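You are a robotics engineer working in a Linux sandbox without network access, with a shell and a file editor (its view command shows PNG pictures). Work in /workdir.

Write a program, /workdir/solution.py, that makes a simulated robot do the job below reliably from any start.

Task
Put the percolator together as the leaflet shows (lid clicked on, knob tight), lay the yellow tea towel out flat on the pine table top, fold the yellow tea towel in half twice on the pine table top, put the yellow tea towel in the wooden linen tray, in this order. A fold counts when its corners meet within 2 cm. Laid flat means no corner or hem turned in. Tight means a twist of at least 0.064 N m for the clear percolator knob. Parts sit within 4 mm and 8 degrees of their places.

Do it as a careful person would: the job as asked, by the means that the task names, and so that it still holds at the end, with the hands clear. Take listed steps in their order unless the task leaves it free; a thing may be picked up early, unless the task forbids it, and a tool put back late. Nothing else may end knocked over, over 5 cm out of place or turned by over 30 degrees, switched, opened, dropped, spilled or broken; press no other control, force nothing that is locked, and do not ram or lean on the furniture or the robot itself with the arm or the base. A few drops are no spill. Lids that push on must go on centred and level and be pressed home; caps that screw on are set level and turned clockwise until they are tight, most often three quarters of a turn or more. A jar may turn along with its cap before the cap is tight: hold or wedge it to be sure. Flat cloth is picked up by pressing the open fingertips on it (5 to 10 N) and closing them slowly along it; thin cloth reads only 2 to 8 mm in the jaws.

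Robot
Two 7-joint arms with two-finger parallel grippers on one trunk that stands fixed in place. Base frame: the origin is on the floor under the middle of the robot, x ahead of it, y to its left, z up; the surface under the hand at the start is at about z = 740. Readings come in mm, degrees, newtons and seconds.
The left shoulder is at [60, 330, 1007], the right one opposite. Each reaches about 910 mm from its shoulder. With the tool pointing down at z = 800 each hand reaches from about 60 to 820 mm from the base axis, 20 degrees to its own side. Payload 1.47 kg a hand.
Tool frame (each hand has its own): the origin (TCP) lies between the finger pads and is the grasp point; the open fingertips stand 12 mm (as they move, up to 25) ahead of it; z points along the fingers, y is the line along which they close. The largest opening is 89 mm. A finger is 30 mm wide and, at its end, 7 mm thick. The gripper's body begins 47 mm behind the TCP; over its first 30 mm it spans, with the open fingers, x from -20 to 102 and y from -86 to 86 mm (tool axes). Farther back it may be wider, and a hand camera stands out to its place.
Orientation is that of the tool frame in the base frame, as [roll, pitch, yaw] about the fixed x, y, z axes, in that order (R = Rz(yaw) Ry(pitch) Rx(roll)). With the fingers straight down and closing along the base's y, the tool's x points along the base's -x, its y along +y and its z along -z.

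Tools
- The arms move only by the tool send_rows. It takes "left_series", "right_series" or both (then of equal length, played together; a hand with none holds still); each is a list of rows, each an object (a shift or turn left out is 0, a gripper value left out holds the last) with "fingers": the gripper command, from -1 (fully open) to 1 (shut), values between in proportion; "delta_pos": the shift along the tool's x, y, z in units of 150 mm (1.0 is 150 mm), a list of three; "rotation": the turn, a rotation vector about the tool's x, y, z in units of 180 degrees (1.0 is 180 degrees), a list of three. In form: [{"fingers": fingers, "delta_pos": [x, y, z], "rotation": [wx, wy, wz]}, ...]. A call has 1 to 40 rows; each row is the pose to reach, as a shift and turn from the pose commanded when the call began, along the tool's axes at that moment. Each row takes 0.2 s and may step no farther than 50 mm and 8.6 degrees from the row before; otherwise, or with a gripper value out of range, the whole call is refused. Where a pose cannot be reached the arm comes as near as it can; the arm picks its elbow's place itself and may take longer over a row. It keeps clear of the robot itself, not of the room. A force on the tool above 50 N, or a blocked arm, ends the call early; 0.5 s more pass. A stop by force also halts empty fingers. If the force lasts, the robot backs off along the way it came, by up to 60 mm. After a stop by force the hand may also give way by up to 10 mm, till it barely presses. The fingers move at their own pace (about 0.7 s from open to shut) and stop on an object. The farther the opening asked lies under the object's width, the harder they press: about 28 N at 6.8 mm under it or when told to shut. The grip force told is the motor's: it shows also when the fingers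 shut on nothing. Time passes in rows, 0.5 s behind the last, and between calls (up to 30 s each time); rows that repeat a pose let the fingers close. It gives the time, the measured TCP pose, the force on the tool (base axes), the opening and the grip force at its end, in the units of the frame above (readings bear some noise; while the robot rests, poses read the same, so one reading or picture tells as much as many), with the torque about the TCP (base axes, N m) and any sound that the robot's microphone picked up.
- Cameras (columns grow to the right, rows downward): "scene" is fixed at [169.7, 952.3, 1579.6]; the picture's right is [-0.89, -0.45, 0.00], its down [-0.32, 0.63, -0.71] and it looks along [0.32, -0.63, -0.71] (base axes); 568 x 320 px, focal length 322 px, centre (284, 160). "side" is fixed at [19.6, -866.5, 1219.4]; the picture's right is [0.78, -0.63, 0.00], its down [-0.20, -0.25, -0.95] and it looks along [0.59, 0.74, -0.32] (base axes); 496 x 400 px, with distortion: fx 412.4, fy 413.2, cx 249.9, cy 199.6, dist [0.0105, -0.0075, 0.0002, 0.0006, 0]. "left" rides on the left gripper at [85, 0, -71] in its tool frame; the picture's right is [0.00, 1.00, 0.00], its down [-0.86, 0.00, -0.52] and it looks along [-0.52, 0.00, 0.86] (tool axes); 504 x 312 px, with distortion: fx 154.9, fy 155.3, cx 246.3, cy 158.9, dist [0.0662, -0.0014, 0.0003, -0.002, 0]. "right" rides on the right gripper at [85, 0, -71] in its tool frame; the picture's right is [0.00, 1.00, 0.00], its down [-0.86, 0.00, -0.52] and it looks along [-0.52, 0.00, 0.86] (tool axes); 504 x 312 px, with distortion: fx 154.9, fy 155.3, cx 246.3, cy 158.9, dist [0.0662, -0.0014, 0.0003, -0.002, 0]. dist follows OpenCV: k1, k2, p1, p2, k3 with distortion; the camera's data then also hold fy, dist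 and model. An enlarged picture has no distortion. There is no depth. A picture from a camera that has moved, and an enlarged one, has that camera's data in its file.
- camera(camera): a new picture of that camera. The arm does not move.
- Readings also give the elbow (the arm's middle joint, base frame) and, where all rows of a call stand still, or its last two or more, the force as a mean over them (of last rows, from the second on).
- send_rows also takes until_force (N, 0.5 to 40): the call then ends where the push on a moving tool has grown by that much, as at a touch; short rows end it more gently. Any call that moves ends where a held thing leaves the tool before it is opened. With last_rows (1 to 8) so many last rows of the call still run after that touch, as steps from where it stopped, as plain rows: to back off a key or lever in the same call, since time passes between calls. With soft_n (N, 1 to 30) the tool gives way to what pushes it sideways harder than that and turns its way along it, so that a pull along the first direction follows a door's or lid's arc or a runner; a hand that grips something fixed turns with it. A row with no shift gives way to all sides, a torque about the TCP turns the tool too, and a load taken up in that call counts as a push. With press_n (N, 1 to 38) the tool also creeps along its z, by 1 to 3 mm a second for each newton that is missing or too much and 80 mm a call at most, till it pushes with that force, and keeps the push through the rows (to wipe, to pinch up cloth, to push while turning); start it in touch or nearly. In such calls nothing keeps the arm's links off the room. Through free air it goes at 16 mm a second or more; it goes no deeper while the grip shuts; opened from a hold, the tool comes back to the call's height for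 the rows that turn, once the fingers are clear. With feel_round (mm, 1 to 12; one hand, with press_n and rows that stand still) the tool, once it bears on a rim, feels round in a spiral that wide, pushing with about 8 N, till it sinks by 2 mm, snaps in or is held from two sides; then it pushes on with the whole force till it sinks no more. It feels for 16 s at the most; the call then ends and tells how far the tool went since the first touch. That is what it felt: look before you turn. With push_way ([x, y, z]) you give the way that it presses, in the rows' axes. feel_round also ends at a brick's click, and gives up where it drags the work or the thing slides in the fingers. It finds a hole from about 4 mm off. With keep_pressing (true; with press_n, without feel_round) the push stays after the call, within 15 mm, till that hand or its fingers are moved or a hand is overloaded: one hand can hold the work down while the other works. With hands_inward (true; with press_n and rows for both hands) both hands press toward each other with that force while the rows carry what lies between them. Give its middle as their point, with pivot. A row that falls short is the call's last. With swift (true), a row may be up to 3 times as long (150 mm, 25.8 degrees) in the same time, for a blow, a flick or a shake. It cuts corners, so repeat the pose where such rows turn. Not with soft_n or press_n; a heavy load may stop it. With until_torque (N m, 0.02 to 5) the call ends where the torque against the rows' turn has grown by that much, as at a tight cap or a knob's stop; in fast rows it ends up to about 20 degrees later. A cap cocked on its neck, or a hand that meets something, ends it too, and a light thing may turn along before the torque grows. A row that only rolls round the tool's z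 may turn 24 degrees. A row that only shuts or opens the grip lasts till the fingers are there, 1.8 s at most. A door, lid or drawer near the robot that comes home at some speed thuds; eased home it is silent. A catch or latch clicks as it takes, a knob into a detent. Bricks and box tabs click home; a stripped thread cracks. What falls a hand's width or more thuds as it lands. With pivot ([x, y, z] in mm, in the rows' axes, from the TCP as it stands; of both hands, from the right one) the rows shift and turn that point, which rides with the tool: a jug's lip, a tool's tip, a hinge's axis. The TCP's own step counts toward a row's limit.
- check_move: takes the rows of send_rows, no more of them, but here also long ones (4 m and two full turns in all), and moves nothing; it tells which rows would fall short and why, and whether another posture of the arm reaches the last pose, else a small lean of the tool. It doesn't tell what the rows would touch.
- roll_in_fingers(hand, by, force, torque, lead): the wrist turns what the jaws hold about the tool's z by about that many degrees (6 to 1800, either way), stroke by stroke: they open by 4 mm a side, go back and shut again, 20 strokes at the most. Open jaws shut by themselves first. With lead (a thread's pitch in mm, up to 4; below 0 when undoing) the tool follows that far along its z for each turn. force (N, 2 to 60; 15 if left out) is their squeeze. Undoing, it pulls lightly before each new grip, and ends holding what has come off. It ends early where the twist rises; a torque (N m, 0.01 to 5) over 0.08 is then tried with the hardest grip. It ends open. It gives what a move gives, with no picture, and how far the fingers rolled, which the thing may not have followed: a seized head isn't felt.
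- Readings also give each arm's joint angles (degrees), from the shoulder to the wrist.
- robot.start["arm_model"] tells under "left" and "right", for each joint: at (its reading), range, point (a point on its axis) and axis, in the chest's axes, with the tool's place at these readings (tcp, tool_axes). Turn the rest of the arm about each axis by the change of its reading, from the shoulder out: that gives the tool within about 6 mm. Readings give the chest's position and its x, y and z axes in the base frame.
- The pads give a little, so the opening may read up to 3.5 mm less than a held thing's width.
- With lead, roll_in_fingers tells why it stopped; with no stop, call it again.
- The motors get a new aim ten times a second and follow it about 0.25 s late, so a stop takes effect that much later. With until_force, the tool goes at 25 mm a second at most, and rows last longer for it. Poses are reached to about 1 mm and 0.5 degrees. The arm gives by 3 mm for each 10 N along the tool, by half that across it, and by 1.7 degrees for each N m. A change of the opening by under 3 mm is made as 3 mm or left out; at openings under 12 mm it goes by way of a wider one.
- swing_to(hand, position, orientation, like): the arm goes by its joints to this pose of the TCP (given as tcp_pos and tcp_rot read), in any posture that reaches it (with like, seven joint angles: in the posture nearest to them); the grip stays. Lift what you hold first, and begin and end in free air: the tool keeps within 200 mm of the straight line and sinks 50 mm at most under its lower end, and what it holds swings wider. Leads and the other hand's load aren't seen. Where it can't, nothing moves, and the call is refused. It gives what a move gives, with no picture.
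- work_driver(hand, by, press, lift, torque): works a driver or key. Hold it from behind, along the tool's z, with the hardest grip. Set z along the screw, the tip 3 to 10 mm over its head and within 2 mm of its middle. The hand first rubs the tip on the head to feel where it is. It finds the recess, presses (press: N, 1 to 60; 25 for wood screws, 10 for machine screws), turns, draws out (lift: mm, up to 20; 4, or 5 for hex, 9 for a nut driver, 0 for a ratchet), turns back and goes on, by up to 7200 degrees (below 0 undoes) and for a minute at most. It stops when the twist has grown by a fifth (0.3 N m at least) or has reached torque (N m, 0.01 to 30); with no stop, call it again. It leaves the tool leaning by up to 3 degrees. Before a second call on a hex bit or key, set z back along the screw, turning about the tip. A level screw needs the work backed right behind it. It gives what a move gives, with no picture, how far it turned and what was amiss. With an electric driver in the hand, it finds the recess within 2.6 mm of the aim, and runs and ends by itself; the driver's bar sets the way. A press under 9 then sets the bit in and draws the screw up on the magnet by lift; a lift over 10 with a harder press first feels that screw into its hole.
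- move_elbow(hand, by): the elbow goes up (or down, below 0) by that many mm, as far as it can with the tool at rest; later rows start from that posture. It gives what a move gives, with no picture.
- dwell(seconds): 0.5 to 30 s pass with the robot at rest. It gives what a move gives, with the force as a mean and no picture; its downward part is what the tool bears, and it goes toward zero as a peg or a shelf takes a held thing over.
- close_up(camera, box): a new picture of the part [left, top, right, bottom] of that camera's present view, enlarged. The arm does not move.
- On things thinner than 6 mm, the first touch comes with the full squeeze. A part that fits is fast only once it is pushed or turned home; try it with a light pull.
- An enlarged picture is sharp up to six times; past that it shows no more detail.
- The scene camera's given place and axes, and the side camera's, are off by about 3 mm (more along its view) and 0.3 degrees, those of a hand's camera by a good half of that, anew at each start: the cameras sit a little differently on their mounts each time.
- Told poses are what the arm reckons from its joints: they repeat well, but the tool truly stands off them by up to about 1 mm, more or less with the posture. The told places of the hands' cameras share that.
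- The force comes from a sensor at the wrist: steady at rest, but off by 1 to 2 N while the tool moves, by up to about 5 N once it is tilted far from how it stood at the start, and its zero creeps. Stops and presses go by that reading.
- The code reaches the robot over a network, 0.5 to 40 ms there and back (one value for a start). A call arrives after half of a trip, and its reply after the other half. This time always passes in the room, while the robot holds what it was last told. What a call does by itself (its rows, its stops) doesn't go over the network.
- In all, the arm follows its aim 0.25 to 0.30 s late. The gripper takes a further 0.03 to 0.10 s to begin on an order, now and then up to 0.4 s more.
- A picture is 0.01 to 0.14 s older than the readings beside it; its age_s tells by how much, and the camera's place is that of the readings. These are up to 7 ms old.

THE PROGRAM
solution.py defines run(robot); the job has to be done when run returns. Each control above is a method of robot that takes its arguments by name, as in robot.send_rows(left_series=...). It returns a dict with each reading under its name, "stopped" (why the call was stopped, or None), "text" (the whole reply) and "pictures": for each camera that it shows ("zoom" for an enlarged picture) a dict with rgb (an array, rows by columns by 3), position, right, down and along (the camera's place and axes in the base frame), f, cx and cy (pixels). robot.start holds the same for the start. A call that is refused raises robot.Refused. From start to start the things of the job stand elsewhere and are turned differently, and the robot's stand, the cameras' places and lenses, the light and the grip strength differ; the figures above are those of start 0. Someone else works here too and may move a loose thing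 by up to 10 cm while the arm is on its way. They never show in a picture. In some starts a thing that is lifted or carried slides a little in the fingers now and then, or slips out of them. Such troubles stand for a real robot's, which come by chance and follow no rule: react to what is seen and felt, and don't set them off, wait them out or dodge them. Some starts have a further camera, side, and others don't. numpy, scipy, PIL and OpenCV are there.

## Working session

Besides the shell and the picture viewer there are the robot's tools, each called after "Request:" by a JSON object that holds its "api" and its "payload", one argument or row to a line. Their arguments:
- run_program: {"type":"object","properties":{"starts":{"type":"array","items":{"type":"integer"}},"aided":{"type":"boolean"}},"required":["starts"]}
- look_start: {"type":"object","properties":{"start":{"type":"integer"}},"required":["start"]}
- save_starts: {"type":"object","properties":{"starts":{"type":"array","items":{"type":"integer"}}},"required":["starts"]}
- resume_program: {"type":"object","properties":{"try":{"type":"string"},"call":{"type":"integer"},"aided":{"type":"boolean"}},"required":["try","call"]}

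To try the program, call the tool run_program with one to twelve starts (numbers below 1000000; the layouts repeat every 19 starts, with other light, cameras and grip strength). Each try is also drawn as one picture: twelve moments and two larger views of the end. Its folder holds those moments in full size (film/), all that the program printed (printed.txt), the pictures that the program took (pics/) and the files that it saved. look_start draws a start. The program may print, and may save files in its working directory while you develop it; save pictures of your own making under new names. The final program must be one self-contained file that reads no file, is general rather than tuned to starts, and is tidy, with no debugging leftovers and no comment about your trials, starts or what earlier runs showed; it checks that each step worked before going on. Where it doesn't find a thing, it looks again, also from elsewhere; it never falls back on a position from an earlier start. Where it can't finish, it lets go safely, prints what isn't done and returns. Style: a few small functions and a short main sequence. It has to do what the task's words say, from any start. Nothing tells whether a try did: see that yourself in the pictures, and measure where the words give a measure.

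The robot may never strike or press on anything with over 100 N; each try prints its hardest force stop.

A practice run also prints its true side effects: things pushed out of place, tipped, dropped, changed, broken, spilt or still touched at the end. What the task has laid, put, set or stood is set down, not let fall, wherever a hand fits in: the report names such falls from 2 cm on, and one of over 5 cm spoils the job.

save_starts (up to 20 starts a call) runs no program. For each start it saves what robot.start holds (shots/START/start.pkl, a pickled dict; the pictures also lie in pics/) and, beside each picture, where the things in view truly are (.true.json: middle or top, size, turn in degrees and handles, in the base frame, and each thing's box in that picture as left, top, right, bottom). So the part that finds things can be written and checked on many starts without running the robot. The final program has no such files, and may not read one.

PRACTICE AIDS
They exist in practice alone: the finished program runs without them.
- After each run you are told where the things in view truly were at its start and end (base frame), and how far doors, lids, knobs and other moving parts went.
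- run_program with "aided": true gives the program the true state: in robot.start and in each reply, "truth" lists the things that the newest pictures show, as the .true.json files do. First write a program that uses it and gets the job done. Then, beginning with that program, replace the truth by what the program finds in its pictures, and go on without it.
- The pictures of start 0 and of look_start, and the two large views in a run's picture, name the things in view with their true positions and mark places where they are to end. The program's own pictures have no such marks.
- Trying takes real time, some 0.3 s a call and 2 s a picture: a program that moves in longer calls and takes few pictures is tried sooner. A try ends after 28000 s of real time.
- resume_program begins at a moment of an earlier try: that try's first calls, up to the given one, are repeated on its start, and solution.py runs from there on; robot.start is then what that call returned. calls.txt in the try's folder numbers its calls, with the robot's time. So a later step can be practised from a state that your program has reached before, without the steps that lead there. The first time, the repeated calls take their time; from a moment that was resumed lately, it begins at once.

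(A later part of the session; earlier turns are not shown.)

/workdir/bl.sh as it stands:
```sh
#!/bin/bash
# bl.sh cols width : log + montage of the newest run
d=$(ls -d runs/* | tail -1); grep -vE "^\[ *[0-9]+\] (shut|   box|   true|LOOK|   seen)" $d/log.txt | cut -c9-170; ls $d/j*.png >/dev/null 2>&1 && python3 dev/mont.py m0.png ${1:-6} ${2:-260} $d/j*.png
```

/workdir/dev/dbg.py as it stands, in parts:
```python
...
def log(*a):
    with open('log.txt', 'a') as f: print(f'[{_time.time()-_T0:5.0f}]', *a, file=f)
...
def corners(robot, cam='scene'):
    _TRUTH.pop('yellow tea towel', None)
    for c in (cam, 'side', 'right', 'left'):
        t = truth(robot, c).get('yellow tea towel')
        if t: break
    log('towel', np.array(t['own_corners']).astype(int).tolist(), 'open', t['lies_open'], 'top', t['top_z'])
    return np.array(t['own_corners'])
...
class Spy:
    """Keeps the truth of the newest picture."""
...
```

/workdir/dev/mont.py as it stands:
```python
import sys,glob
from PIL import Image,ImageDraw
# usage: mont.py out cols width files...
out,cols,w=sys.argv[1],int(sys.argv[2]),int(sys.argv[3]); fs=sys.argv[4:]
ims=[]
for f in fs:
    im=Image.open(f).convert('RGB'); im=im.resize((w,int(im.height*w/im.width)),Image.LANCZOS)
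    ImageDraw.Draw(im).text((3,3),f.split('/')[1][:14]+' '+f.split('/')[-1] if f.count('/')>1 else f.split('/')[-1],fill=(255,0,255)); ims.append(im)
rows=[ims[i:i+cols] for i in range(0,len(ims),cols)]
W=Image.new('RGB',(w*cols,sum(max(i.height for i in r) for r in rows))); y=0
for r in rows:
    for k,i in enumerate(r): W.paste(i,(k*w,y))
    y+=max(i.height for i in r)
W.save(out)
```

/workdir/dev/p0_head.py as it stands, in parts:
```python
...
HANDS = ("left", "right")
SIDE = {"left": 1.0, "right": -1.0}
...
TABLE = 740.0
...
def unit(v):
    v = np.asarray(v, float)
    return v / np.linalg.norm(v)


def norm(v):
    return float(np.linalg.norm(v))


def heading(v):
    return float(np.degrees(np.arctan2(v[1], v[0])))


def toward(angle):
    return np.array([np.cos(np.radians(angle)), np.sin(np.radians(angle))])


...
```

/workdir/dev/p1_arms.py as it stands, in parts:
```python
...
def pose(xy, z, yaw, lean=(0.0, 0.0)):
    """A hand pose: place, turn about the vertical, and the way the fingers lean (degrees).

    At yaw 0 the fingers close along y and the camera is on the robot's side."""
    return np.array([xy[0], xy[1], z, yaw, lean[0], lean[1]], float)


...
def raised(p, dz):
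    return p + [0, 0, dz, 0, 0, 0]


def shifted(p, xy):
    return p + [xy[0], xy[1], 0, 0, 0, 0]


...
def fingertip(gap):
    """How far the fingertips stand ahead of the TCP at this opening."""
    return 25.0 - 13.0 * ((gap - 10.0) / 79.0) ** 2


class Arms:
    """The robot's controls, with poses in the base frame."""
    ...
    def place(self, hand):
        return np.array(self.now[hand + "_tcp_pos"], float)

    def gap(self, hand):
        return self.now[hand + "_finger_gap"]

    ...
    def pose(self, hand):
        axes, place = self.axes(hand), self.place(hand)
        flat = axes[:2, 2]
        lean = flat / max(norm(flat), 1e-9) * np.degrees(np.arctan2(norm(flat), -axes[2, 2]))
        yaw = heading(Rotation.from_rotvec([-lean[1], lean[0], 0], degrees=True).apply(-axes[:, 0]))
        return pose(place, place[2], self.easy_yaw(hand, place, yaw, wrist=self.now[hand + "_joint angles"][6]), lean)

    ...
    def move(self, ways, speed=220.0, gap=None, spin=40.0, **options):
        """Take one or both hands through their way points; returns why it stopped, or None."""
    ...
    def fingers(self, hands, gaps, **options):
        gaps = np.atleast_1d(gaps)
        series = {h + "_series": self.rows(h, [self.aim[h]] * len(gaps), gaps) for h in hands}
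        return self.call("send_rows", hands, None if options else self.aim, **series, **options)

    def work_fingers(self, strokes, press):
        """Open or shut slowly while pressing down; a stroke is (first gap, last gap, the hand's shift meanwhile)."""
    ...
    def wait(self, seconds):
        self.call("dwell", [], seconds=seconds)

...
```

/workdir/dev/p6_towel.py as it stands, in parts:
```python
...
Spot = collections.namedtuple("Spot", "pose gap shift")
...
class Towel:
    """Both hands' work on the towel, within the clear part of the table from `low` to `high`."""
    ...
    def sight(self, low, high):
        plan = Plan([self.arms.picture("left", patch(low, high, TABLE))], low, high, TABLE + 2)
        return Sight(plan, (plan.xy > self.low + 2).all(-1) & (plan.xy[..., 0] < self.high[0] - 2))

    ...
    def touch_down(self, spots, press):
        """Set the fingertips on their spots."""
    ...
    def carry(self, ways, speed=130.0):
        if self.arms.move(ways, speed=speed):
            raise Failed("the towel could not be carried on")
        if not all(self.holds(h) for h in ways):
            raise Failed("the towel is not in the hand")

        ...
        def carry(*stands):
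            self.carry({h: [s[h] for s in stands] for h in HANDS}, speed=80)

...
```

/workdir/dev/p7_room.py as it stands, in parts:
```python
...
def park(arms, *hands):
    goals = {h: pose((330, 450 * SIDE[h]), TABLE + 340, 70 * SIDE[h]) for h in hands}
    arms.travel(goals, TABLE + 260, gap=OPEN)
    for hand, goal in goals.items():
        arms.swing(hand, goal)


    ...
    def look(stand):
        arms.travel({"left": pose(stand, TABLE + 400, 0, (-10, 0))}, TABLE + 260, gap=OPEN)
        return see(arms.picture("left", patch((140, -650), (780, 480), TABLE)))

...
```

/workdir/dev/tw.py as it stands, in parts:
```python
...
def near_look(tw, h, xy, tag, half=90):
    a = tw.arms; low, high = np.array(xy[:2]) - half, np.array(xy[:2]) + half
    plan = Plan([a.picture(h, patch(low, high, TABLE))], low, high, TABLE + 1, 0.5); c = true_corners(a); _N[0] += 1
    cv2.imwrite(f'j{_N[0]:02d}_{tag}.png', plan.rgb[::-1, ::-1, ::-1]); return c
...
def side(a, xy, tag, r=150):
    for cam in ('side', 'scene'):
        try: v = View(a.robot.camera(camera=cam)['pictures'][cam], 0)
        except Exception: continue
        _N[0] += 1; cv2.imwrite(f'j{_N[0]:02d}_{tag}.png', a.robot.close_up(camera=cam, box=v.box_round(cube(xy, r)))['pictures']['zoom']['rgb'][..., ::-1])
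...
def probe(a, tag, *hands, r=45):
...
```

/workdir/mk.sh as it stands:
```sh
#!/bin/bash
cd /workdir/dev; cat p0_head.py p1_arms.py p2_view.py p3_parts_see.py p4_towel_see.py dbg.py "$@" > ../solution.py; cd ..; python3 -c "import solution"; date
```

```bash
cd /workdir/dev && cat e24.py e25.py e26.py e21.py v.py r.py tw.py dbg.py
```

```text
BITE = 38.0
def drape(self, sight):
    a = self.arms
    near_left, near_right, far_right, far_left = sight.corners
    left, right = (near_left + far_left) / 2, (near_right + far_right) / 2
    across = unit(right - left)
    spots = {h: self.facing(h, level_spot(p + 17 * SIDE[h] * across, heading(across), 48.0), heading(across * SIDE[h])) for h, p in (("left", left), ("right", right))}
    self.pinch(spots); probe(a, 'lift', *HANDS)
    width = norm(a.place("left") - a.place("right")) - 2
    self.carry({h: raised(a.aim[h], 170) for h in HANDS}, speed=100); probe(a, 'hang'); side(a, np.r_[(left + right) / 2, 850], 'hang', 220)
    edge, end = self.low[0], 310 + 150
    self.carry_abreast((edge - 15, 215, width, -22), (edge - 15, 135, width, -22)); probe(a, 'edge')
    self.carry_abreast((edge + 90, 90, width), (end - 40, 45, width), (end, 33, width)); probe(a, 'laid', *HANDS)
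    self.smooth_out(toward(0)); probe(a, 'up')
def run(robot):
    a = Arms(Spy(robot)); a.camera_shift['left'] = np.array([-2., -0.8, 1.8]); tw = Towel(a, (214, -458), (632, 132))
    drape(tw, tw.look()); park(a, 'right'); S = tw.look(); log(S.corners.ravel()); near_look(tw, 'left', S.corners.mean(0), 'strip', 240)
BITE = 38.0; LEAN = (12, 6); NUDGE = 18; OUT = 15
def drape2(self, sight):
    a = self.arms
    near_left, near_right, far_right, far_left = sight.corners
    hem, crease = (near_left + near_right) / 2, (far_left + far_right) / 2
    back = unit(crease - hem); gap = 50.0; tip = fingertip(gap)
    def spot(point, yaw, lean):
        return Spot(pose(point - tip * np.radians(lean) * back, TABLE + tip + 15 * abs(np.radians(lean)), heading(back) + yaw, lean * back), gap, np.zeros(2))
    spots = {'left': spot(hem + (15 - OUT + 3) * back, 0, LEAN[0]), 'right': spot(crease - 14 * back, -180, -LEAN[1])}
    a.travel({"left": pose((300, 330), TABLE + 260, 0)}, TABLE + 260)
    self.touch_down(spots, 7); probe(a, 'down', *HANDS)
    a.move({'left': shifted(a.aim['left'], NUDGE * back), 'right': a.aim['right']}, speed=20, press_n=7); probe(a, 'nudge', 'left')
    a.work_fingers({h: (gap, 0.0, np.zeros(2)) for h in HANDS}, 7); probe(a, 'shut', *HANDS)
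    a.move({h: raised(a.aim[h], 40) for h in HANDS}, speed=60); probe(a, 'lift', *HANDS, r=60)
    a.move({h: raised(a.aim[h], 200) for h in HANDS}, speed=100); a.wait(1); probe(a, 'hang'); side(a, np.r_[(hem + crease) / 2, 880], 'hang', 130)
def run(robot):
    a = Arms(Spy(robot)); a.camera_shift['left'] = np.array([-2., -0.8, 1.8]); tw = Towel(a, (214, -458), (632, 132))
    S = tw.look(); park(a, 'left'); drape2(tw, S)
BITE = 38.0; LEAN = (12, 10); NUDGE = 14; OUT = 12
def pair(centre, height, angle, span, tilt=0.0):
    u = toward(angle)
    return {h: pose(centre + SIDE[h] * u * span / 2, TABLE + height, angle - 180 + 180 * SIDE[h], -SIDE[h] * lean * u + [tilt, 0]) for h, lean in zip(HANDS, LEAN)}
def go(self, *stands, speed=110):
    self.carry({h: [s[h] for s in stands] for h in HANDS}, speed=speed)
def drape2(self, sight):
    a = self.arms
    near_left, near_right, far_right, far_left = sight.corners
    hem, crease = (near_left + near_right) / 2, (far_left + far_right) / 2
    back = unit(crease - hem); gap = 50.0; tip = fingertip(gap); angle = heading(back) + 180
    def spot(point, yaw, lean):
        return Spot(pose(point - tip * np.radians(lean) * back, TABLE + tip + 15 * abs(np.radians(lean)), yaw, lean * back), gap, np.zeros(2))
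    spots = {'left': spot(hem + (15 - OUT + 3) * back, angle, LEAN[0]), 'right': spot(crease - 16 * back, angle - 360, -LEAN[1])}
    self.touch_down(spots, 7)
    a.move({'left': shifted(a.aim['left'], NUDGE * back), 'right': a.aim['right']}, speed=20, press_n=7)
    a.work_fingers({h: (gap, 0.0, np.zeros(2)) for h in HANDS}, 7); probe(a, 'shut')
    span = norm(a.place('left') - a.place('right')); centre = (a.place('left') + a.place('right'))[:2] / 2
    go(self, pair(centre, 260, angle, span)); probe(a, 'hang')
    edge, y = self.low[0], min(self.high[1] - 110, 0)
    go(self, pair(np.array([edge + 100, y]), 260, 90, span), pair(np.array([edge - 15, y]), 260, 90, span, -10), pair(np.array([edge - 15, y]), 180, 90, span, -10)); probe(a, 'edge'); side(a, np.r_[edge, y, 830], 'edge', 130)
    end = 290 + 196
    go(self, *[pair(np.array([x, y]), z, 90, span) for x, z in ((edge + 110, 100), (end - 40, 50), (end, 36))]); probe(a, 'laid', *HANDS)
    a.fingers(HANDS, 21.0)
    a.move({h: raised(a.aim[h], 60) for h in HANDS}, speed=80); probe(a, 'up'); side(a, np.r_[400, y, 750], 'up', 110)
    a.move({h: shifted(raised(a.aim[h], 100), (0, 120 * SIDE[h])) for h in HANDS})
def run(robot):
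    a = Arms(Spy(robot)); a.camera_shift['left'] = np.array([-2., -0.8, 1.8]); tw = Towel(a, (214, -458), (632, 132))
    S = tw.look(); park(a, 'left'); drape2(tw, S); park(a, 'right', 'left'); S = tw.look(); near_look(tw, 'left', S.corners.mean(0), 'quarter', 140)
def cloth(tw, rounds=9, stage=0):
    a = tw.arms
    park(a, 'right'); by_hem = False
    for _ in range(rounds):
        try:
            S = tw.look()
            if S.is_box(LONG, SHORT, 12): log('FOLD1'); stage = 1; tw.fold_toward(S)
            elif stage >= 1 and S.is_box(LONG, SHORT / 2 + 3, 18): log('FOLD2'); stage = 2; tw.fold_across(S)
            elif stage >= 2 and S.is_box(LONG / 2 + 3, SHORT / 2 + 3, 22):
                log('AWAY'); tray = tw.tray; tw.put_in(S, tray.middle, tray.yaw)
                tray.find(); near_look(tw, 'right', tray.middle, 'end', 160); log('DONE', a.now['t']); return
            else:
                tw.hem_helps = not (stage or by_hem and S.mask.sum() < 0.68 * LONG * SHORT)
                stage, by_hem = 0, False
                by_hem = tw.spread(S)
        except Failed as trouble:
            log('TROUBLE', trouble); tw.let_go()
        park(a, 'right', 'left')
        if a.now['t'] > LIMIT: break
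    tw.look()
F1 = 17.0; F2 = 16.0; BIAS = 3.0; BITE = 38.0; BITE2 = 42.0; LIMIT = 520; IN = (18, 151, 6, 6)
def run(robot):
    a = Arms(Spy(robot)); pc = Percolator(a); a.swing('left', pc.upright((400, 330), TABLE + 440)); persist(pc.calibrate)
    tray, low, high = make_room(a, pc.places['pot']); log('ZONE', np.r_[low, high], a.camera_shift['left'], a.now['t'])
    tw = Towel(a, low, high); tw.tray = tray
    if ROUNDS: cloth(tw, ROUNDS)
    park(a, 'left'); tray.find(); tray.slide(*tray.home); near_look(tw, 'right', tray.middle, 'home', 160); park(a, 'right')
ROUNDS = 10
_N = [0]; _LAST = []
def mark(spots):
    if not _LAST: return
    im, px, f = _LAST
    for s in spots.values():
        for k in (-1, 1):
            c = s.pose[:2] + k * (s.gap / 2 + 3) * toward(s.pose[3] + 90); cv2.line(im, px(c - 15 * toward(s.pose[3])), px(c + 15 * toward(s.pose[3])), (0, 0, 0), 4)
    cv2.imwrite(f, im[::-1, ::-1, ::-1])
def towel_truth(arms, *cams):
    for c in cams:
        try: arms.robot.camera(camera=c)
        except Exception: continue
    return true_corners(arms)
def true_corners(arms):
    for t in arms.robot.seen:
        if t['name'] == 'yellow tea towel':
            log('   true', np.array(t['own_corners']).astype(int).tolist(), 'open', t['lies_open'], 'top', t['top_z']); return np.array(t['own_corners'])
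def draw(tw, S, tag=''):
    plan = S.plan; c = true_corners(tw.arms) if hasattr(tw.arms.robot, 'seen') else None
    _N[0] += 1
    np.savez_compressed(f'q{_N[0]:02d}_{tag}.npz', rgb=plan.rgb, seen=plan.seen, low=plan.low, zone=np.r_[tw.low, tw.high], true=c if c is not None else np.zeros(0))
    im = plan.rgb.copy()
    q = np.clip(((S.outline - plan.low) / plan.cell).round().astype(int), 0, np.array(im.shape[:2]) - 1); im[q[:, 0], q[:, 1]] = (0, 0, 255)
    px = lambda w: tuple(int(k) for k in ((w[:2] - plan.low) / plan.cell)[::-1])
    for t in S.tips: cv2.line(im, px(t.point), px(t.point + 30 * toward(t.inward)), (255, 0, 0), 2)
    for k in ([] if c is None else c): cv2.circle(im, px(k), 6, (0, 120, 0) if k[2] < 748 else (255, 0, 255), 2)
    hems = S.long_hems(); cv2.polylines(im, [np.array([px(k) for k in S.corners])], True, (255, 0, 255), 1)
    for h in hems[:1]: cv2.line(im, px(h[1].point), px(h[2].point), (0, 255, 255) if h[0] > 0.7 else (90, 90, 90), 2)
    cv2.imwrite(f'p{_N[0]:02d}_{tag}.png', im[::-1, ::-1, ::-1]); _LAST[:] = [im, px, f'p{_N[0]:02d}_{tag}.png']
    log(f'LOOK{_N[0]}', tag, 'area', round(S.mask.sum() / LONG / SHORT, 3), 'hems', [round(h[0], 2) for h in hems[:3]])
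def true_zone(a, robot, move=True):
    pc = Percolator(a); a.swing('left', pc.upright((400, 330), TABLE + 440)); persist(pc.calibrate)
    T = {t['name']: t for t in robot.start['truth']}
    a.swing('left', pose((380, 330), 1080, 45)); a.swing('right', pose((380, -330), 1080, -45))
    T.update(truth(robot, 'right', 'left'))
    a.move({'right': pose((430, -50), 1100, -20)}); T.update(truth(robot, 'right'))
    x0 = T['pine table top']['top'][0] - 405
    D = T['draining tray']; ang = np.radians(D['yaw'] + 90)
    left = min(D['centre'][1] - 135 * np.cos(ang) - 105 * abs(np.sin(ang)), T['percolator pot']['centre'][1] - 145)
    width = min(590, left - (T['pine table top']['top'][1] - 497 - 190 + 225))
    L = T['linen box']; c = np.array(L['top'][:2]); ang = L['yaw'] + 90
    g = c + toward(ang - 90) * 109.5
    yaw = a.easy_yaw('right', g, ang, 180, wrist=0)
    if move:
        a.travel({'right': pose(g, 785, yaw)}, 900, gap=45); a.fingers(['right'], 0)
        a.move({'right': pose([x0 + 180, left - width - 222], 786, yaw - ang)}, speed=100); a.fingers(['right'], 45); a.move({'right': raised(a.aim['right'], 120)})
    F = T['percolator leaflet']; c = np.array(F['centre'][:2]); foot = c[0] - 96.5; ang = F['yaw'] + 90
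    front = foot - 210 * abs(np.sin(np.radians(ang))); want = x0 + 15 + 375
    if front < want and move:
        goal = min(foot + 40, max(want, foot + 3))
        def at(x, zz): return {h: pose((x, c[1] - 30 + 110 * SIDE[h]), zz, 20 * SIDE[h]) for h in HANDS}
        x = foot - 140 * abs(np.sin(np.radians(ang))) - 30
        a.travel(at(x, 772), 950, gap=0); a.move(at(goal - 13, 772), speed=50); a.move(at(goal - 30, 950))
        front = goal
    tw = Towel(a, (x0, left - width), (front, left)); log('zone', tw.low, tw.high); tw.tray = np.array([x0 + 180, left - width - 112.5])
    return tw
def jaws(a, h, tag, r=38):
    v = a.picture(h, cube(a.place(h) - [0, 0, 25], r) * [1, 1, 1]); _N[0] += 1
    cv2.imwrite(f'j{_N[0]:02d}_{tag}.png', v.rgb[..., ::-1])
def near_look(tw, h, xy, tag, half=90):
    a = tw.arms; low, high = np.array(xy[:2]) - half, np.array(xy[:2]) + half
    plan = Plan([a.picture(h, patch(low, high, TABLE))], low, high, TABLE + 1, 0.5); c = true_corners(a); _N[0] += 1
    cv2.imwrite(f'j{_N[0]:02d}_{tag}.png', plan.rgb[::-1, ::-1, ::-1]); return c
def rect(S):
    box = cv2.boxPoints(cv2.minAreaRect(S.outline.astype(np.float32)))
    box = box[np.argsort(box[:, 0])]
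    near, far = [p[np.argsort(-p[:, 1])] for p in (box[:2], box[2:])]
    def snap(p):
        t = min(S.tips, key=lambda t: norm(t.point - p)); return t.point if norm(t.point - p) < 25 else p
    return np.array([snap(p) for p in (*near, *far)])   # near left, near right, far left, far right
def side(a, xy, tag, r=150):
    for cam in ('side', 'scene'):
        try: v = View(a.robot.camera(camera=cam)['pictures'][cam], 0)
        except Exception: continue
        _N[0] += 1; cv2.imwrite(f'j{_N[0]:02d}_{tag}.png', a.robot.close_up(camera=cam, box=v.box_round(cube(xy, r)))['pictures']['zoom']['rgb'][..., ::-1])
def room_truth(a, front, right, drainer):
    a.robot.camera(camera='left'); T = {t['name']: t for t in a.robot.seen}; o = []
    if 'pine table top' in T: t = T['pine table top']['top']; o += [front - t[0] + 405, right - t[1] + 497]
    log('ROOM', *[round(k) for k in o], drainer)
def probe(a, tag, *hands, r=45):
    for c in ('scene', 'side', 'right', 'left'):
        try: a.robot.camera(camera=c)
        except Exception: continue
        t = [t for t in a.robot.seen if t['name'] == 'yellow tea towel']
        if t: break
    log('P', tag.ljust(7), ' '.join(','.join(str(int(k)) for k in p).ljust(13) for p in t[0]['own_corners']) if t else '', '|', *[f"{h[0]} {','.join(str(int(k)) for k in a.place(h))} g{a.gap(h):.1f} F{a.force(h)[2]:.0f} T{a.now[h + '_ft_torque'][0]:.2f},{a.now[h + '_ft_torque'][1]:.2f}" for h in hands])
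    for h in hands: jaws(a, h, tag + '_' + h[0], r)
import time as _time, pickle as _pickle
np.set_printoptions(precision=1, suppress=True, linewidth=200)
_T0 = _time.time()
def log(*a):
    with open('log.txt', 'a') as f: print(f'[{_time.time()-_T0:5.0f}]', *a, file=f)
def say(arms, tag, *hands):
    n = arms.now
    for h in hands or HANDS:
        log(tag, 't', n['t'], h[0], arms.pose(h), 'F', arms.force(h), 'gap', arms.gap(h), n[h + '_gripper_force'], 'q', np.array(n[h + '_joint angles']).round(0).astype(int), (n['stopped'] or '')[:90], *[f'{k[:25]}: {str(v)[:110]}' for k, v in n.items() if ('reach' in k and k.startswith(h)) or 'sound' in k or 'hear' in k])
_TRUTH = {}
def truth(robot, *cams):
    for c in cams:
        r = robot.camera(camera=c)
        for t in r.get('truth', []): _TRUTH[t['name']] = t
    return _TRUTH
def corners(robot, cam='scene'):
    _TRUTH.pop('yellow tea towel', None)
    for c in (cam, 'side', 'right', 'left'):
        t = truth(robot, c).get('yellow tea towel')
        if t: break
    log('towel', np.array(t['own_corners']).astype(int).tolist(), 'open', t['lies_open'], 'top', t['top_z'])
    return np.array(t['own_corners'])
def cube(c, r):
    return np.array(c, float) + np.array([[i, j, k] for i in (-1, 1) for j in (-1, 1) for k in (-1, 1)]) * r
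def snap(arms, cam, c, r):
    try:
        v = View(arms.robot.camera(camera=cam)['pictures'][cam]); return arms.robot.close_up(camera=cam, box=v.box_round(cube(c, r)))
    except Exception as e: log('snap', e)
class Spy:
    """Keeps the truth of the newest picture."""
    def __init__(self, robot): self._r = robot; self.seen = []
    def __getattr__(self, k):
        f = getattr(self._r, k)
        if k != 'camera': return f
        def g(**kw):
            r = f(**kw); self.seen = r.get('truth', []); return r
        return g
def knob_truth(a):
    T = truth(a.robot, 'left'); log('    ', [(k[-4:], T[k]['centre'], T[k]['yaw'], T[k]['tilt'], T[k]['foot_top_z'][0]) for k in ('clear percolator knob', 'percolator lid', 'percolator pot') if k in T])
```

```bash
cd /workdir/dev && cat p4_towel_see.py p7_room.py
```

```text
# ---------------------------------------------------------------- seeing the towel

LONG, SHORT = 435.0, 340.0
Tip = collections.namedtuple("Tip", "point inward angle")


def local_mean(values, where, reach):
    """The mean of the values round each cell, over the marked cells alone."""
    where = where.astype(np.float32)
    total, weight = 1e-6 * np.median(values[where > 0]), 1e-6
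    for width, share in ((reach, 1.0), (3 * reach, 0.01)):
        total = total + share * cv2.GaussianBlur(values * where, (0, 0), width)
        weight = weight + share * cv2.GaussianBlur(where, (0, 0), width)
    return total / weight


def sharpness(lab, wood):
    """How much the colour changes at each cell, measured against the grain of the wood."""
    slopes = np.dstack(np.gradient(lab, axis=(0, 1)))
    for _ in range(3):
        spread = np.cov(slopes[wood].T) + 0.008 * np.eye(6)
        sharp = np.sqrt(np.einsum("...i,ij,...j", slopes, np.linalg.inv(spread), slopes, optimize=True))
        wood = wood & (sharp < 4.5)
    return sharp


def towel_mask(plan, allowed):
    """Where the plan shows the towel: what lies round its yellow squares and is walled off from the wood."""
    lab = lab_of(plan.rgb)
    light, red, yellow = np.moveaxis(lab, -1, 0)
    usable = morph(plan.seen & allowed, cv2.MORPH_ERODE, 1)
    woody = usable & (red > np.percentile(red[usable], 80))
    red0, yellow0 = np.median(red[woody]), np.median(yellow[woody])
    gold = usable & (yellow > yellow0 + max(11.0, 0.4 * (np.percentile(yellow[usable], 99.7) - yellow0)))
    gold = morph(gold & (red < 0.3 * yellow), cv2.MORPH_OPEN, 2)
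    far = ndimage.distance_transform_edt(~gold)
    bare = usable & (far > 30) & (yellow > 0.4 * yellow0) & (red > 0.4 * red0)
    if not gold.any() or bare.sum() < 500:
        return gold
    walls = morph(sharpness(lab, bare) > 6.0, cv2.MORPH_CLOSE, 1)
    rooms, _ = ndimage.label(~walls & usable & ~gold)
    wood = np.isin(rooms, rooms[(bare & (far > 38) | (far > 65)) & (rooms > 0)])
    light0, red0, yellow0 = (local_mean(c, wood & (yellow > 0.3 * yellow0), 8) for c in (light, red, yellow))
    shade = (light < light0 - 2) & (red * yellow0 > (red0 + 1) * yellow)
    mask = morph(usable & (far < 65) & ~wood & ~shade & (red > -0.3 * yellow - 6), cv2.MORPH_OPEN, 2)
    mask = largest(morph(ndimage.binary_fill_holes(morph(mask, cv2.MORPH_CLOSE, 3)), cv2.MORPH_OPEN, 3), gold)
    return morph(morph(mask, cv2.MORPH_CLOSE, 11), cv2.MORPH_ERODE, 1)


def tips_of(outline, arm=32):
    """The outline's pointed places."""
    back, ahead = np.roll(outline, arm, 0) - outline, np.roll(outline, -arm, 0) - outline
    angle = (np.degrees(np.arctan2(back[:, 1], back[:, 0]) - np.arctan2(ahead[:, 1], ahead[:, 0]))) % 360
    tips = []
    for i in np.flatnonzero((angle == ndimage.minimum_filter1d(angle, arm + 1, mode="wrap")) & (angle < 140)):
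        sides = [outline[(i + way * np.arange(7, arm + 12)) % len(outline)] for way in (1, -1)]
        ways = [unit(s[len(s) // 2:].mean(0) - s[:len(s) // 2].mean(0)) for s in sides]
        point, opening = outline[i], (heading(ways[1]) - heading(ways[0])) % 360
        if 50 < opening < 130:
            run = np.linalg.solve(np.c_[ways[0], -ways[1]], sides[1].mean(0) - sides[0].mean(0))
            meeting = sides[0].mean(0) + run[0] * ways[0]
            point = meeting if norm(meeting - point) < 9 else point
        tips.append(Tip(point, heading(ways[0]) + opening / 2, opening))
    return tips


def corners_of(outline):
    """Where the outline's four sides meet: near left, near right, far right, far left."""
    box = cv2.boxPoints(cv2.minAreaRect(outline.astype(np.float32)))
    box = box[np.argsort([(heading(p - box.mean(0)) - 90) % 360 for p in box])]
    lines = []
    for a, b in zip(box, np.roll(box, -1, 0)):
        along, inward = ((outline - a) @ toward(heading(b - a) + turn) for turn in (0, 90))
        side = outline[(np.abs(along / norm(b - a) - 0.5) < 0.38) & (inward < 35)]
        if len(side) < 30:
            return box
        dx, dy, x, y = cv2.fitLine(side.astype(np.float32), cv2.DIST_HUBER, 0, 0.01, 0.01).ravel()
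        lines.append([-dy, dx, dx * y - dy * x])
    pairs = np.stack([np.roll(lines, 1, 0), lines], 1)
    return np.linalg.solve(pairs[..., :2], pairs[..., 2:])[..., 0]


class Sight:
    """The towel as it lies: its outline, its tips, and the way its checks run."""

    def __init__(self, plan, allowed):
        self.plan, self.mask = plan, towel_mask(plan, allowed)
        if self.mask.sum() < 3000:
            raise Failed("the towel was not found")
        self.outline = plan.outline(self.mask)
        self.corners = corners_of(self.outline)
        self.missing = np.linalg.norm(self.outline[:, None] - self.corners, axis=2).min(0)
        inside = allowed & plan.seen
        inside[[0, -1]] = inside[:, [0, -1]] = False
        inside = morph(inside, cv2.MORPH_ERODE, 4)
        self.tips = [tip for tip in tips_of(self.outline) if self.at(inside, tip.point)]
        down, across = np.gradient(lab_of(plan.rgb, 1.5)[..., 2])
        slope = (down + 1j * across) * morph(self.mask, cv2.MORPH_ERODE, 4)
        fourfold = slope ** 4 / (np.abs(slope) ** 2 + 1e-9)
        fourfold = ndimage.gaussian_filter(fourfold.real, 9) + 1j * ndimage.gaussian_filter(fourfold.imag, 9)
        self.grain = self.mask * fourfold / (np.abs(fourfold) + 1e-12)

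    def at(self, field, points):
        cells = np.clip(np.rint(points - self.plan.low).astype(int), 0, np.array(field.shape) - 1)
        return field[cells[..., 0], cells[..., 1]]

    def with_grain(self, points, direction):
        """1 where the checks at these points run along this direction, -1 where they run aslant."""
        return float(np.mean(self.at(self.grain, points) * np.exp(-4j * np.radians(direction))).real)

    def squareness(self, tip):
        """How much a tip looks like one of the towel's own corners, up to 1."""
        return self.with_grain(tip.point + 28 * toward(tip.inward), tip.inward + 45) - abs(tip.angle - 90) / 45

    def is_box(self, width, depth, slack):
        """Whether it lies square before the robot with this size, nothing missing and nothing sticking out."""
        sides = np.roll(self.corners, -1, 0) - self.corners
        sizes = np.linalg.norm(sides, axis=1) - [width, depth, width, depth]
        askew = max(abs(wrap(heading(side), 90.0)) for side in sides)
        shape = self.corners.astype(np.float32)
        stray = max(abs(cv2.pointPolygonTest(shape, point.tolist(), True)) for point in self.outline[::3])
        missing = self.missing.max()
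        log('   box', width, depth, 'sizes', sizes, 'askew', round(askew), 'stray', round(stray, 1), 'missing', round(missing, 1)) if np.abs(sizes).max() < 50 else 0  #DBG
        return max(np.abs(sizes).max(), stray, missing) < slack and askew < 15

    def long_hems(self):
        """Pairs of tips that a long hem on top seems to join: (score, left tip, right tip, way into the cloth)."""
        found = []
        for a, b in itertools.permutations(self.tips, 2):
            run = b.point - a.point
            if run[1] < 0 and 350 < norm(run) < 460:
                normal = toward(heading(run) + 90)
                normal *= np.sign(normal @ (toward(a.inward) + toward(b.inward)))
                strip = a.point + np.linspace(0.12, 0.88, 30)[:, None] * run + 24 * normal
                ends = sum(max(0.0, self.squareness(tip)) for tip in (a, b))
                found.append((self.with_grain(strip, heading(run)) - abs(norm(run) - LONG) / 400 + 0.1 * ends,
                              a, b, heading(normal)))
        return sorted(found, key=lambda hem: -hem[0])


# ---------------------------------------------------------------- making room

TRAY_LENGTH, TRAY_WIDTH, TRAY_RIM = 285.0, 225.0, TABLE + 45.0


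def rectangle(length, width):
    """A closed line that runs clockwise."""
    return np.array([[1, 1], [1, -1], [-1, -1], [-1, 1], [1, 1]]) * [length / 2, width / 2]


def placed(points, middle, yaw):
    return middle + points @ np.array([toward(yaw), toward(yaw + 90)])


def best_match(plan, tone, lines, yaws):
    """Where lines with the higher tone on their left suit the plan best: (score up to 1, middle, yaw)."""
    slope = np.array(np.gradient(cv2.GaussianBlur(tone, (0, 0), 0.8)))
    slope *= morph(plan.seen, cv2.MORPH_ERODE, 3) / (np.hypot(*slope) + 0.03)
    edges = [edge for line in lines for edge in zip(line, line[1:])]
    points = np.concatenate([np.linspace(a, b, int(norm(b - a))) for a, b in edges]) / plan.cell
    normals = np.concatenate([[toward(heading(b - a) + 90)] * int(norm(b - a)) for a, b in edges])
    margin = int(np.linalg.norm(points, axis=1).max()) + 1
    found = []
    for yaw in yaws:
        stencil = np.zeros((2 * margin + 1, 2 * margin + 1, 2), np.float32)
        np.add.at(stencil, tuple(np.rint(placed(points, margin, yaw)).astype(int).T), placed(normals, 0, yaw) / len(points))
        scores = sum(cv2.filter2D(slope[k], -1, stencil[..., k], borderType=cv2.BORDER_CONSTANT) for k in (0, 1))
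        found.append((scores.max(), plan.xy.reshape(-1, 2)[scores.argmax()], yaw))
    return max(found, key=lambda match: match[0])


def steepest(plan, axis):
    """Where the pine's warm colour sets in along x (axis 0) or y (axis 1)."""
    tone = lab_of(plan.rgb)[..., 1:].sum(-1)
    across = np.ma.median(np.ma.array(tone, mask=~plan.seen), axis=1 - axis).filled(np.nan)
    rise = np.nan_to_num(ndimage.gaussian_filter1d(across, 1.5, order=1, mode="nearest"))
    if rise.max() < 1.2:
        raise Failed("the table's edge was not found")
    log('   edge', axis, round(rise.max(), 1))  #DBG
    return plan.low[axis] + plan.cell * rise.argmax()


def see_table(view):
    """The table's front and right edges, and the draining tray's right end."""
    front = steepest(Plan([view], (140, -350), (340, 150), TABLE, 2.0), 0) + 4
    right = steepest(Plan([view], (front + 420, -650), (front + 560, -300), TABLE, 2.0), 1)
    plan = Plan([view], (front, right + 200), (front + 400, 480), TABLE + 8, 2.0)
    _, red, yellow = np.moveaxis(lab_of(plan.rgb), -1, 0)
    teal = largest(morph((red < -7) & (yellow < 18), cv2.MORPH_OPEN, 3))
    if teal.sum() < 1500:
        raise Failed("the draining tray was not found")
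    return front, right, plan.xy[teal][:, 1].min()


def see_leaflet(view):
    """The middle of the leaflet's foot, and how far its nearer end stands out before that."""
    plan = Plan([view], (480, -400), (800, 450), TABLE, 2.0)
    score, foot, yaw = best_match(plan, paleness(plan.rgb), [np.array([[0, 210], [0, -210]])], np.arange(-25.0, 25.0))
    log('   leaflet', round(score, 2), foot, yaw)  #DBG
    if score < 0.4:
        raise Failed("the leaflet was not found")
    return foot, 210 * abs(toward(yaw)[1])


def see_tray(view, low, high):
    """The linen tray's rim is darker than the table, and the walls inside are darker again."""
    plan = Plan([view], low, high, TRAY_RIM, 2.0)
    lines = [rectangle(TRAY_LENGTH - less, TRAY_WIDTH - less) for less in (0, 12)]
    return best_match(plan, np.log(plan.rgb.mean(-1, dtype=np.float32) + 25), lines, np.arange(-45.0, 45.0))


def park(arms, *hands):
    goals = {h: pose((330, 450 * SIDE[h]), TABLE + 340, 70 * SIDE[h]) for h in hands}
    arms.travel(goals, TABLE + 260, gap=OPEN)
    for hand, goal in goals.items():
        arms.swing(hand, goal)


def survey(arms, see):
    """Look over the whole table, from one place after another till `see` finds what it seeks."""
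    def look(stand):
        arms.travel({"left": pose(stand, TABLE + 400, 0, (-10, 0))}, TABLE + 260, gap=OPEN)
        return see(arms.picture("left", patch((140, -650), (780, 480), TABLE)))

    stands = itertools.cycle(((400, 0), (370, 90), (440, -40), (350, 20)))
    return persist(lambda: look(next(stands)))


def push_leaflet(arms, wanted):
    """Push the leaflet back a little with shut fingers if it stands nearer than wanted; returns where it then begins."""
    def at(x, height):
        return {h: pose((x, foot[1] - 30 + 110 * SIDE[h]), TABLE + 32 + height, 20 * SIDE[h]) for h in HANDS}

    foot, slant = survey(arms, see_leaflet)
    if foot[0] - slant < wanted - 8:
        start, end = foot[0] - 0.7 * slant - 32, np.clip(wanted, foot[0], foot[0] + 38) - 3
        park(arms, "left")
        arms.travel(at(start, 55), TABLE + 210, gap=0)
        touched = arms.move(at(start, 0), speed=25, until_force=3)
        height = arms.place("left")[2] - TABLE - 27 if touched else 0.0
        arms.move(at(start, height))
        arms.move(at(end - 13 + 0.5 * height, height), speed=25, until_force=20)
        arms.move(at(end - 35, 180))
        park(arms, "left", "right")
        foot, slant = survey(arms, see_leaflet)
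    return foot[0] - slant


class Tray:
    """The right hand's work on the linen tray."""

    def __init__(self, arms, near):
        self.arms, self.middle, self.yaw = arms, near, 0.0
        self.find()
        self.home = self.middle, self.yaw

    def find(self):
        """Measure its place from straight above; returns the picture."""
        for shift in ((0, 0), (0, 0), (0, 150), (0, 0), (60, -120), (0, 0)):
            near = self.middle + shift
            out = unit(near - self.arms.shoulder["right"])
            self.arms.travel({"right": pose(near - 59 * out, TABLE + 310, heading(out) - 180, 18 * out)}, TABLE + 260, gap=OPEN)
            view = self.arms.picture("right", patch(near - 240, near + 240, TRAY_RIM))
            score, middle, yaw = see_tray(view, near - 260, near + 260)
            log('TRAY', round(score, 2), middle, yaw, *[np.r_[middle - t['centre'][:2], yaw - t['yaw'] - 90] for t in self.arms.robot.seen if 'linen tray' in t['name']])  #DBG
            if score > 0.33:
                self.middle, self.yaw = middle, yaw
                if norm(middle - near) < 45:
                    return view
        raise Failed("the linen tray was not found")

    def drag(self, middle, yaw):
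        """Slide it by its right wall; returns whether the hand had hold of that."""
        arms = self.arms
        start, end = (pose(xy + (TRAY_WIDTH / 2 - 3) * toward(turn - 90), TRAY_RIM + 6, turn - 180)
                      for xy, turn in ((self.middle, self.yaw), (middle, yaw)))
        arms.travel({"right": raised(start, 32)}, TABLE + 200, gap=34)
        arms.move({"right": start}, speed=25, until_force=5)
        held = arms.place("right")[2] < start[2] + 6
        if held:
            arms.fingers(["right"], 0)
            held = 2 < arms.gap("right") < 10
        say(arms, 'wall', 'right')  #DBG
        if held:
            arms.move({"right": end}, speed=80)
            self.middle = middle
        arms.fingers(["right"], 30)
        arms.move({"right": raised(arms.aim["right"], 60)}, speed=100)
        return held

    def slide(self, middle, yaw, first=False):
        """Bring it to this place. On the first slide, its home is where the hand truly took it from."""
        for _ in range(5):
            held = self.drag(middle, yaw)
            self.find()
            if first and not held:
                self.home = self.middle, self.yaw
            elif first and norm(self.middle - middle) > 25:
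                self.home = self.home[0] + self.middle - middle, self.home[1]
            first = first and not held
            if norm(self.middle - middle) < 15 and abs(self.yaw - yaw) < 6:
                return
        raise Failed("the linen tray could not be slid to its place")


def make_room(arms, pot):
    """Slide the linen tray aside; returns it, and the corners of the part of the table that is then clear."""
    park(arms, "left", "right")
    front, edge, drainer = survey(arms, see_table)
    room_truth(arms, front, edge, drainer)  #DBG
    left = min(drainer, pot[1] - 145)
    right = max(left - 590, edge + 42)
    near = survey(arms, lambda view: see_tray(view, (front - 30, edge - 100), (front + 520, drainer)))[1]
    park(arms, "left")
    tray = Tray(arms, near)
    tray.slide(np.array([front + 180, right - TRAY_WIDTH / 2]), 0.0, first=True)
    park(arms, "right")
    return tray, (front, right), (push_leaflet(arms, max(front + 15, 270) + 372), left)
```

```bash
cd /workdir && ls runs | tail -5 && ./bl.sh 4 390 && ls runs/$(ls runs | tail -1)
```

```text
047_start6
048_start6
049_start6
050_start6
051_start6
P shut    318,-341,746  310,45,743    309,57,741    321,-339,744  |
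P hang    310,-147,782  322,-132,789  332,-140,771  318,-147,778  |
P edge    163,74,708    241,78,758    205,62,727    162,70,705    |
P laid    288,78,747    383,52,741    295,85,741    286,71,747    | l 485,72,775 g3.2 F2 T0.00,0.15 r 486,-71,776 g4.0 F0 T-0.07,0.02
P up      288,77,747    382,52,741    295,85,741    286,71,747    |
calls.txt
film
film.png
j02_edge.png
j03_edge.png
j04_laid_l.png
j05_laid_r.png
j06_up.png
j07_up.png
j09_quarter.png
log.txt
p01_.png
p08_.png
pics
printed.txt
q01_.npz
q08_.npz
solution.py
```

View /workdir/m0.png

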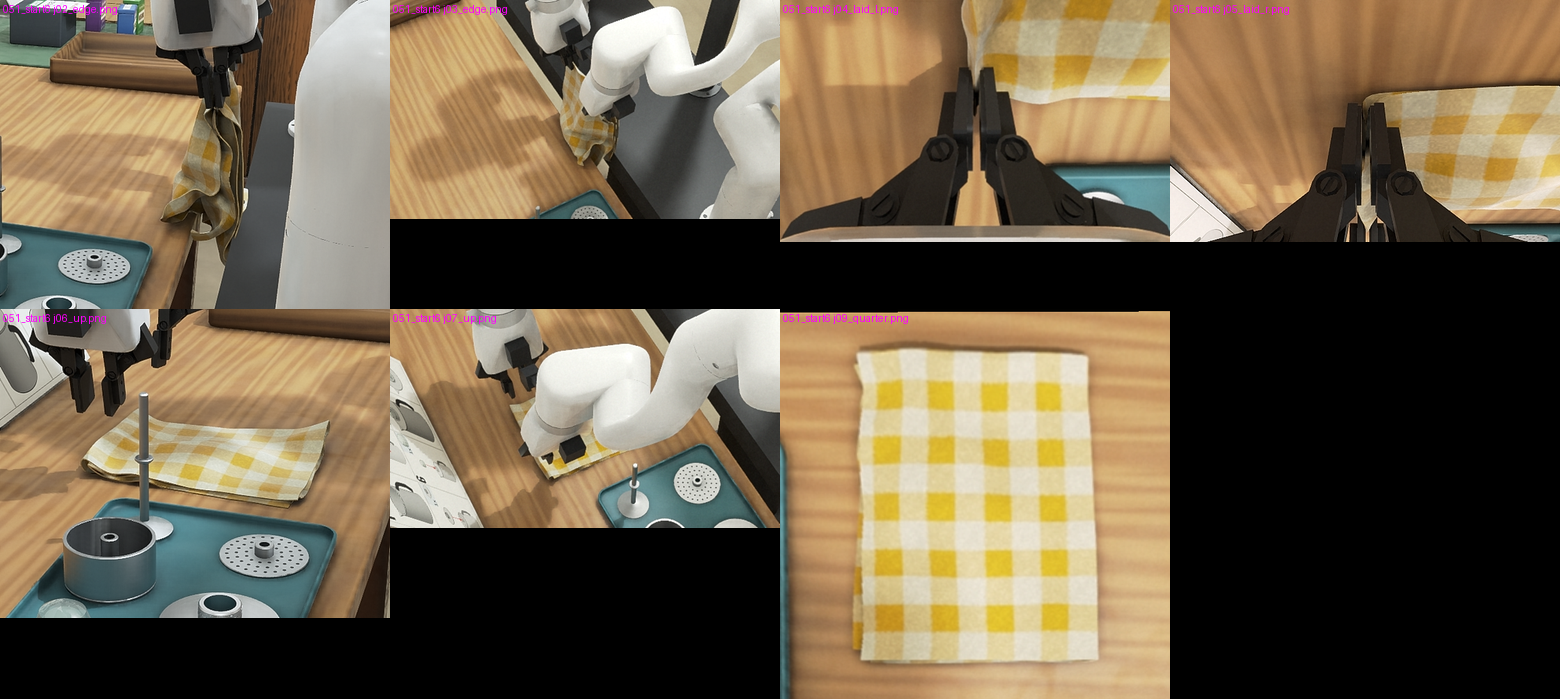

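```bash
cd /workdir/dev && cat > e27.py <<'EOF'
BITE = 38.0; LEAN = (12, 10); NUDGE = 14; OUT = 12
def pair(centre, height, angle, span, tilt=0.0):
    u = toward(angle)
    return {h: pose(centre + SIDE[h] * u * span / 2, TABLE + height, angle - 180 + 180 * SIDE[h], -SIDE[h] * lean * u + [tilt, 0]) for h, lean in zip(HANDS, LEAN)}
def go(self, *stands, speed=110):
    self.carry({h: [s[h] for s in stands] for h in HANDS}, speed=speed)
def lay2(self, span):
    a = self.arms
    edge, y = self.low[0], min(self.high[1] - 110, 0)
    go(self, pair(np.array([edge + 100, y]), 260, 90, span), pair(np.array([edge - 35, y]), 260, 90, span, -10)); a.wait(1); probe(a, 'out')
    go(self, pair(np.array([edge - 35, y]), 190, 90, span, -10), speed=80); probe(a, 'edge')
    end = 290 + 196
    go(self, *[pair(np.array([x, y]), z, 90, span) for x, z in ((edge + 20, 180), (edge + 130, 100), (end - 40, 50), (end, 36))]); probe(a, 'laid')
    a.fingers(HANDS, 21.0)
    a.move({h: raised(a.aim[h], 60) for h in HANDS}, speed=80); probe(a, 'up'); side(a, np.r_[end, y + 70, 750], 'up', 35)
    a.move({h: shifted(raised(a.aim[h], 100), (0, 120 * SIDE[h])) for h in HANDS})
def drape2(self, sight):
    a = self.arms
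    near_left, near_right, far_right, far_left = sight.corners
    hem, crease = (near_left + near_right) / 2, (far_left + far_right) / 2
    back = unit(crease - hem); gap = 50.0; tip = fingertip(gap); angle = heading(back) + 180
    def spot(point, yaw, lean):
        return Spot(pose(point - tip * np.radians(lean) * back, TABLE + tip + 15 * abs(np.radians(lean)), yaw, lean * back), gap, np.zeros(2))
    spots = {'left': spot(hem + (15 - OUT + 3) * back, angle, LEAN[0]), 'right': spot(crease - 16 * back, angle - 360, -LEAN[1])}
    self.touch_down(spots, 7)
    a.move({'left': shifted(a.aim['left'], NUDGE * back), 'right': a.aim['right']}, speed=20, press_n=7)
    a.work_fingers({h: (gap, 0.0, np.zeros(2)) for h in HANDS}, 7); probe(a, 'shut')
    span = norm(a.place('left') - a.place('right')); centre = (a.place('left') + a.place('right'))[:2] / 2
    go(self, pair(centre, 260, angle, span)); probe(a, 'hang'); log(a.gap('left'), a.gap('right'))
    lay2(self, span)
def regrip(self, sight, bite, gap, thick):
    a = self.arms
    near_left, near_right, far_right, far_left = sight.corners
    u = unit(far_left - far_right); way = toward(heading(u) + 90); centre = (far_left + far_right) / 2; span = 140.0
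    tilt = thick / (gap + 7); spots = {}
    for h, p in pair(centre + (bite - gap / 2 - tilt * fingertip(gap)) * way, fingertip(gap), heading(u), span).items():
        p[4:] = p[4:] * 0.6 + np.degrees(tilt) * way
        spots[h] = Spot(p, gap, (gap / 2 - 1) * way)
    log('spine', far_left, far_right)
    self.touch_down(spots, 7); probe(a, 'down', *HANDS)
    a.work_fingers({h: (gap, 0.0, s.shift) for h, s in spots.items()}, 7); probe(a, 'shut')
    a.move({h: raised(a.aim[h], 20) for h in HANDS}, speed=60); probe(a, 'lift', *HANDS)
    c = (a.place('left') + a.place('right'))[:2] / 2
    go(self, pair(c + 100 * way, 170, 90, span), pair(c + 140 * way, 260, 90, span)); probe(a, 'hang'); log(a.gap('left'), a.gap('right')); side(a, np.r_[c + 140 * way, 880], 'hang', 130)
    lay2(self, span)
def run(robot):
    a = Arms(Spy(robot)); a.camera_shift['left'] = np.array([-2., -0.8, 1.8]); tw = Towel(a, (214, -458), (632, 132))
    S = tw.look(); park(a, 'left'); drape2(tw, S)
    for prm in ((30, 44, 4),):
        park(a, 'right', 'left'); S = tw.look(); near_look(tw, 'left', S.corners.mean(0), 'quarter', 140); park(a, 'left'); log('T', a.now['t'])
        regrip(tw, S, *prm)
    park(a, 'right', 'left'); S = tw.look(); near_look(tw, 'left', S.corners.mean(0), 'quarter', 140)
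EOF
cd .. && ./mk.sh p6_towel.py p7_room.py tw.py e27.py
```

```text
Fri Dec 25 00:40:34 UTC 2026
```

Request:
{"api": "resume_program", "payload": {
  "try": "049_start6",
  "call": 178,
  "aided": true
}}

```text
start 6: the program ran to its end; ended at 430 s after 96 calls; force stops 0; side effects: linen box was pushed out of place; picture: runs/052_start6/film.png
truly, at the start (base frame, mm): percolator pot middle [581.0, 331.0, 802.0], turned 137.0 degrees; pump stem middle [401.0, 176.0, 808.0], turned -89.0 degrees; grounds basket middle [397.0, 269.0, 764.0], turned -89.0 degrees; spreader plate middle [291.0, 190.0, 750.0], turned -89.0 degrees; percolator lid middle [294.0, 315.0, 756.0], turned -89.0 degrees; clear percolator knob middle [400.0, 358.0, 758.0], turned -89.0 degrees; yellow tea towel middle [452.0, -98.0, 767.0], its own corners [[369.0, -162.0, 741.0], [423.0, -44.0, 741.0], [389.0, -29.0, 741.0], [539.0, -188.0, 741.0]], 20% lying open; pine table top top [620.0, -52.0, 740.0], turned 90.0 degrees; linen box top [396.0, -347.0, 746.0], turned -86.0 degrees; draining tray middle [343.0, 265.0, 746.0], turned -89.0 degrees; percolator leaflet middle [687.0, -55.0, 873.0], turned -92.0 degrees; wooden linen tray middle [396.0, -347.0, 762.0], turned -86.0 degrees
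truly, at the end (base frame, mm): percolator pot middle [581.0, 331.0, 802.0], turned 137.0 degrees; pump stem middle [401.0, 176.0, 808.0], turned -89.0 degrees; grounds basket middle [397.0, 269.0, 764.0], turned -89.0 degrees; spreader plate middle [291.0, 190.0, 750.0], turned -89.0 degrees; percolator lid middle [294.0, 315.0, 756.0], turned -89.0 degrees; clear percolator knob middle [400.0, 358.0, 758.0], turned -89.0 degrees; yellow tea towel middle [386.0, -20.0, 745.0], its own corners [[288.0, 67.0, 750.0], [290.0, 68.0, 749.0], [251.0, -7.0, 741.0], [255.0, -8.0, 751.0]], 28% lying open; pine table top top [620.0, -52.0, 740.0], turned 90.0 degrees; linen box top [392.0, -571.0, 746.0], turned -90.0 degrees; wooden linen tray middle [392.0, -571.0, 762.0], turned -90.0 degrees; percolator leaflet middle [726.0, -52.0, 873.0], turned -90.0 degrees
```

```bash
cd /workdir && ./bl.sh 4 390
```

```text
P shut    318,-342,747  311,44,743    311,57,741    321,-339,745  |
P hang    318,-146,777  319,-137,787  327,-141,757  330,-152,764  |
3.2 6.4
P out     166,79,782    176,75,790    172,70,761    161,67,769    |
P edge    151,75,748    192,78,721    192,69,692    158,64,743    |
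P laid    301,91,748    312,91,746    287,79,741    288,72,753    |
P up      302,91,749    313,92,746    288,79,741    289,72,753    |
T 381.9
spine [522.7  80.3] [508.5 -86.7]
P down    302,91,749    313,91,746    288,79,741    289,72,753    | l 516,67,766 g44.9 F6 T-0.21,0.05 r 505,-73,766 g44.9 F7 T0.18,-0.10
P shut    300,89,748    311,90,746    287,77,741    288,70,753    |
P lift    296,89,748    307,90,746    282,77,741    283,70,753    | l 493,69,784 g2.9 F0 T-0.30,0.12 r 482,-70,783 g4.8 F-0 T0.23,0.04
P hang    341,81,780    342,65,781    366,24,742    352,21,748    |
2.9 4.8
P out     165,63,778    163,51,780    194,1,740     181,-3,746    |
P edge    162,54,707    164,50,710    178,-16,670   168,-16,679   |
P laid    288,67,750    290,68,749    251,-7,741    255,-8,751    |
P up      288,67,750    290,68,749    251,-7,741    255,-8,751    |
```

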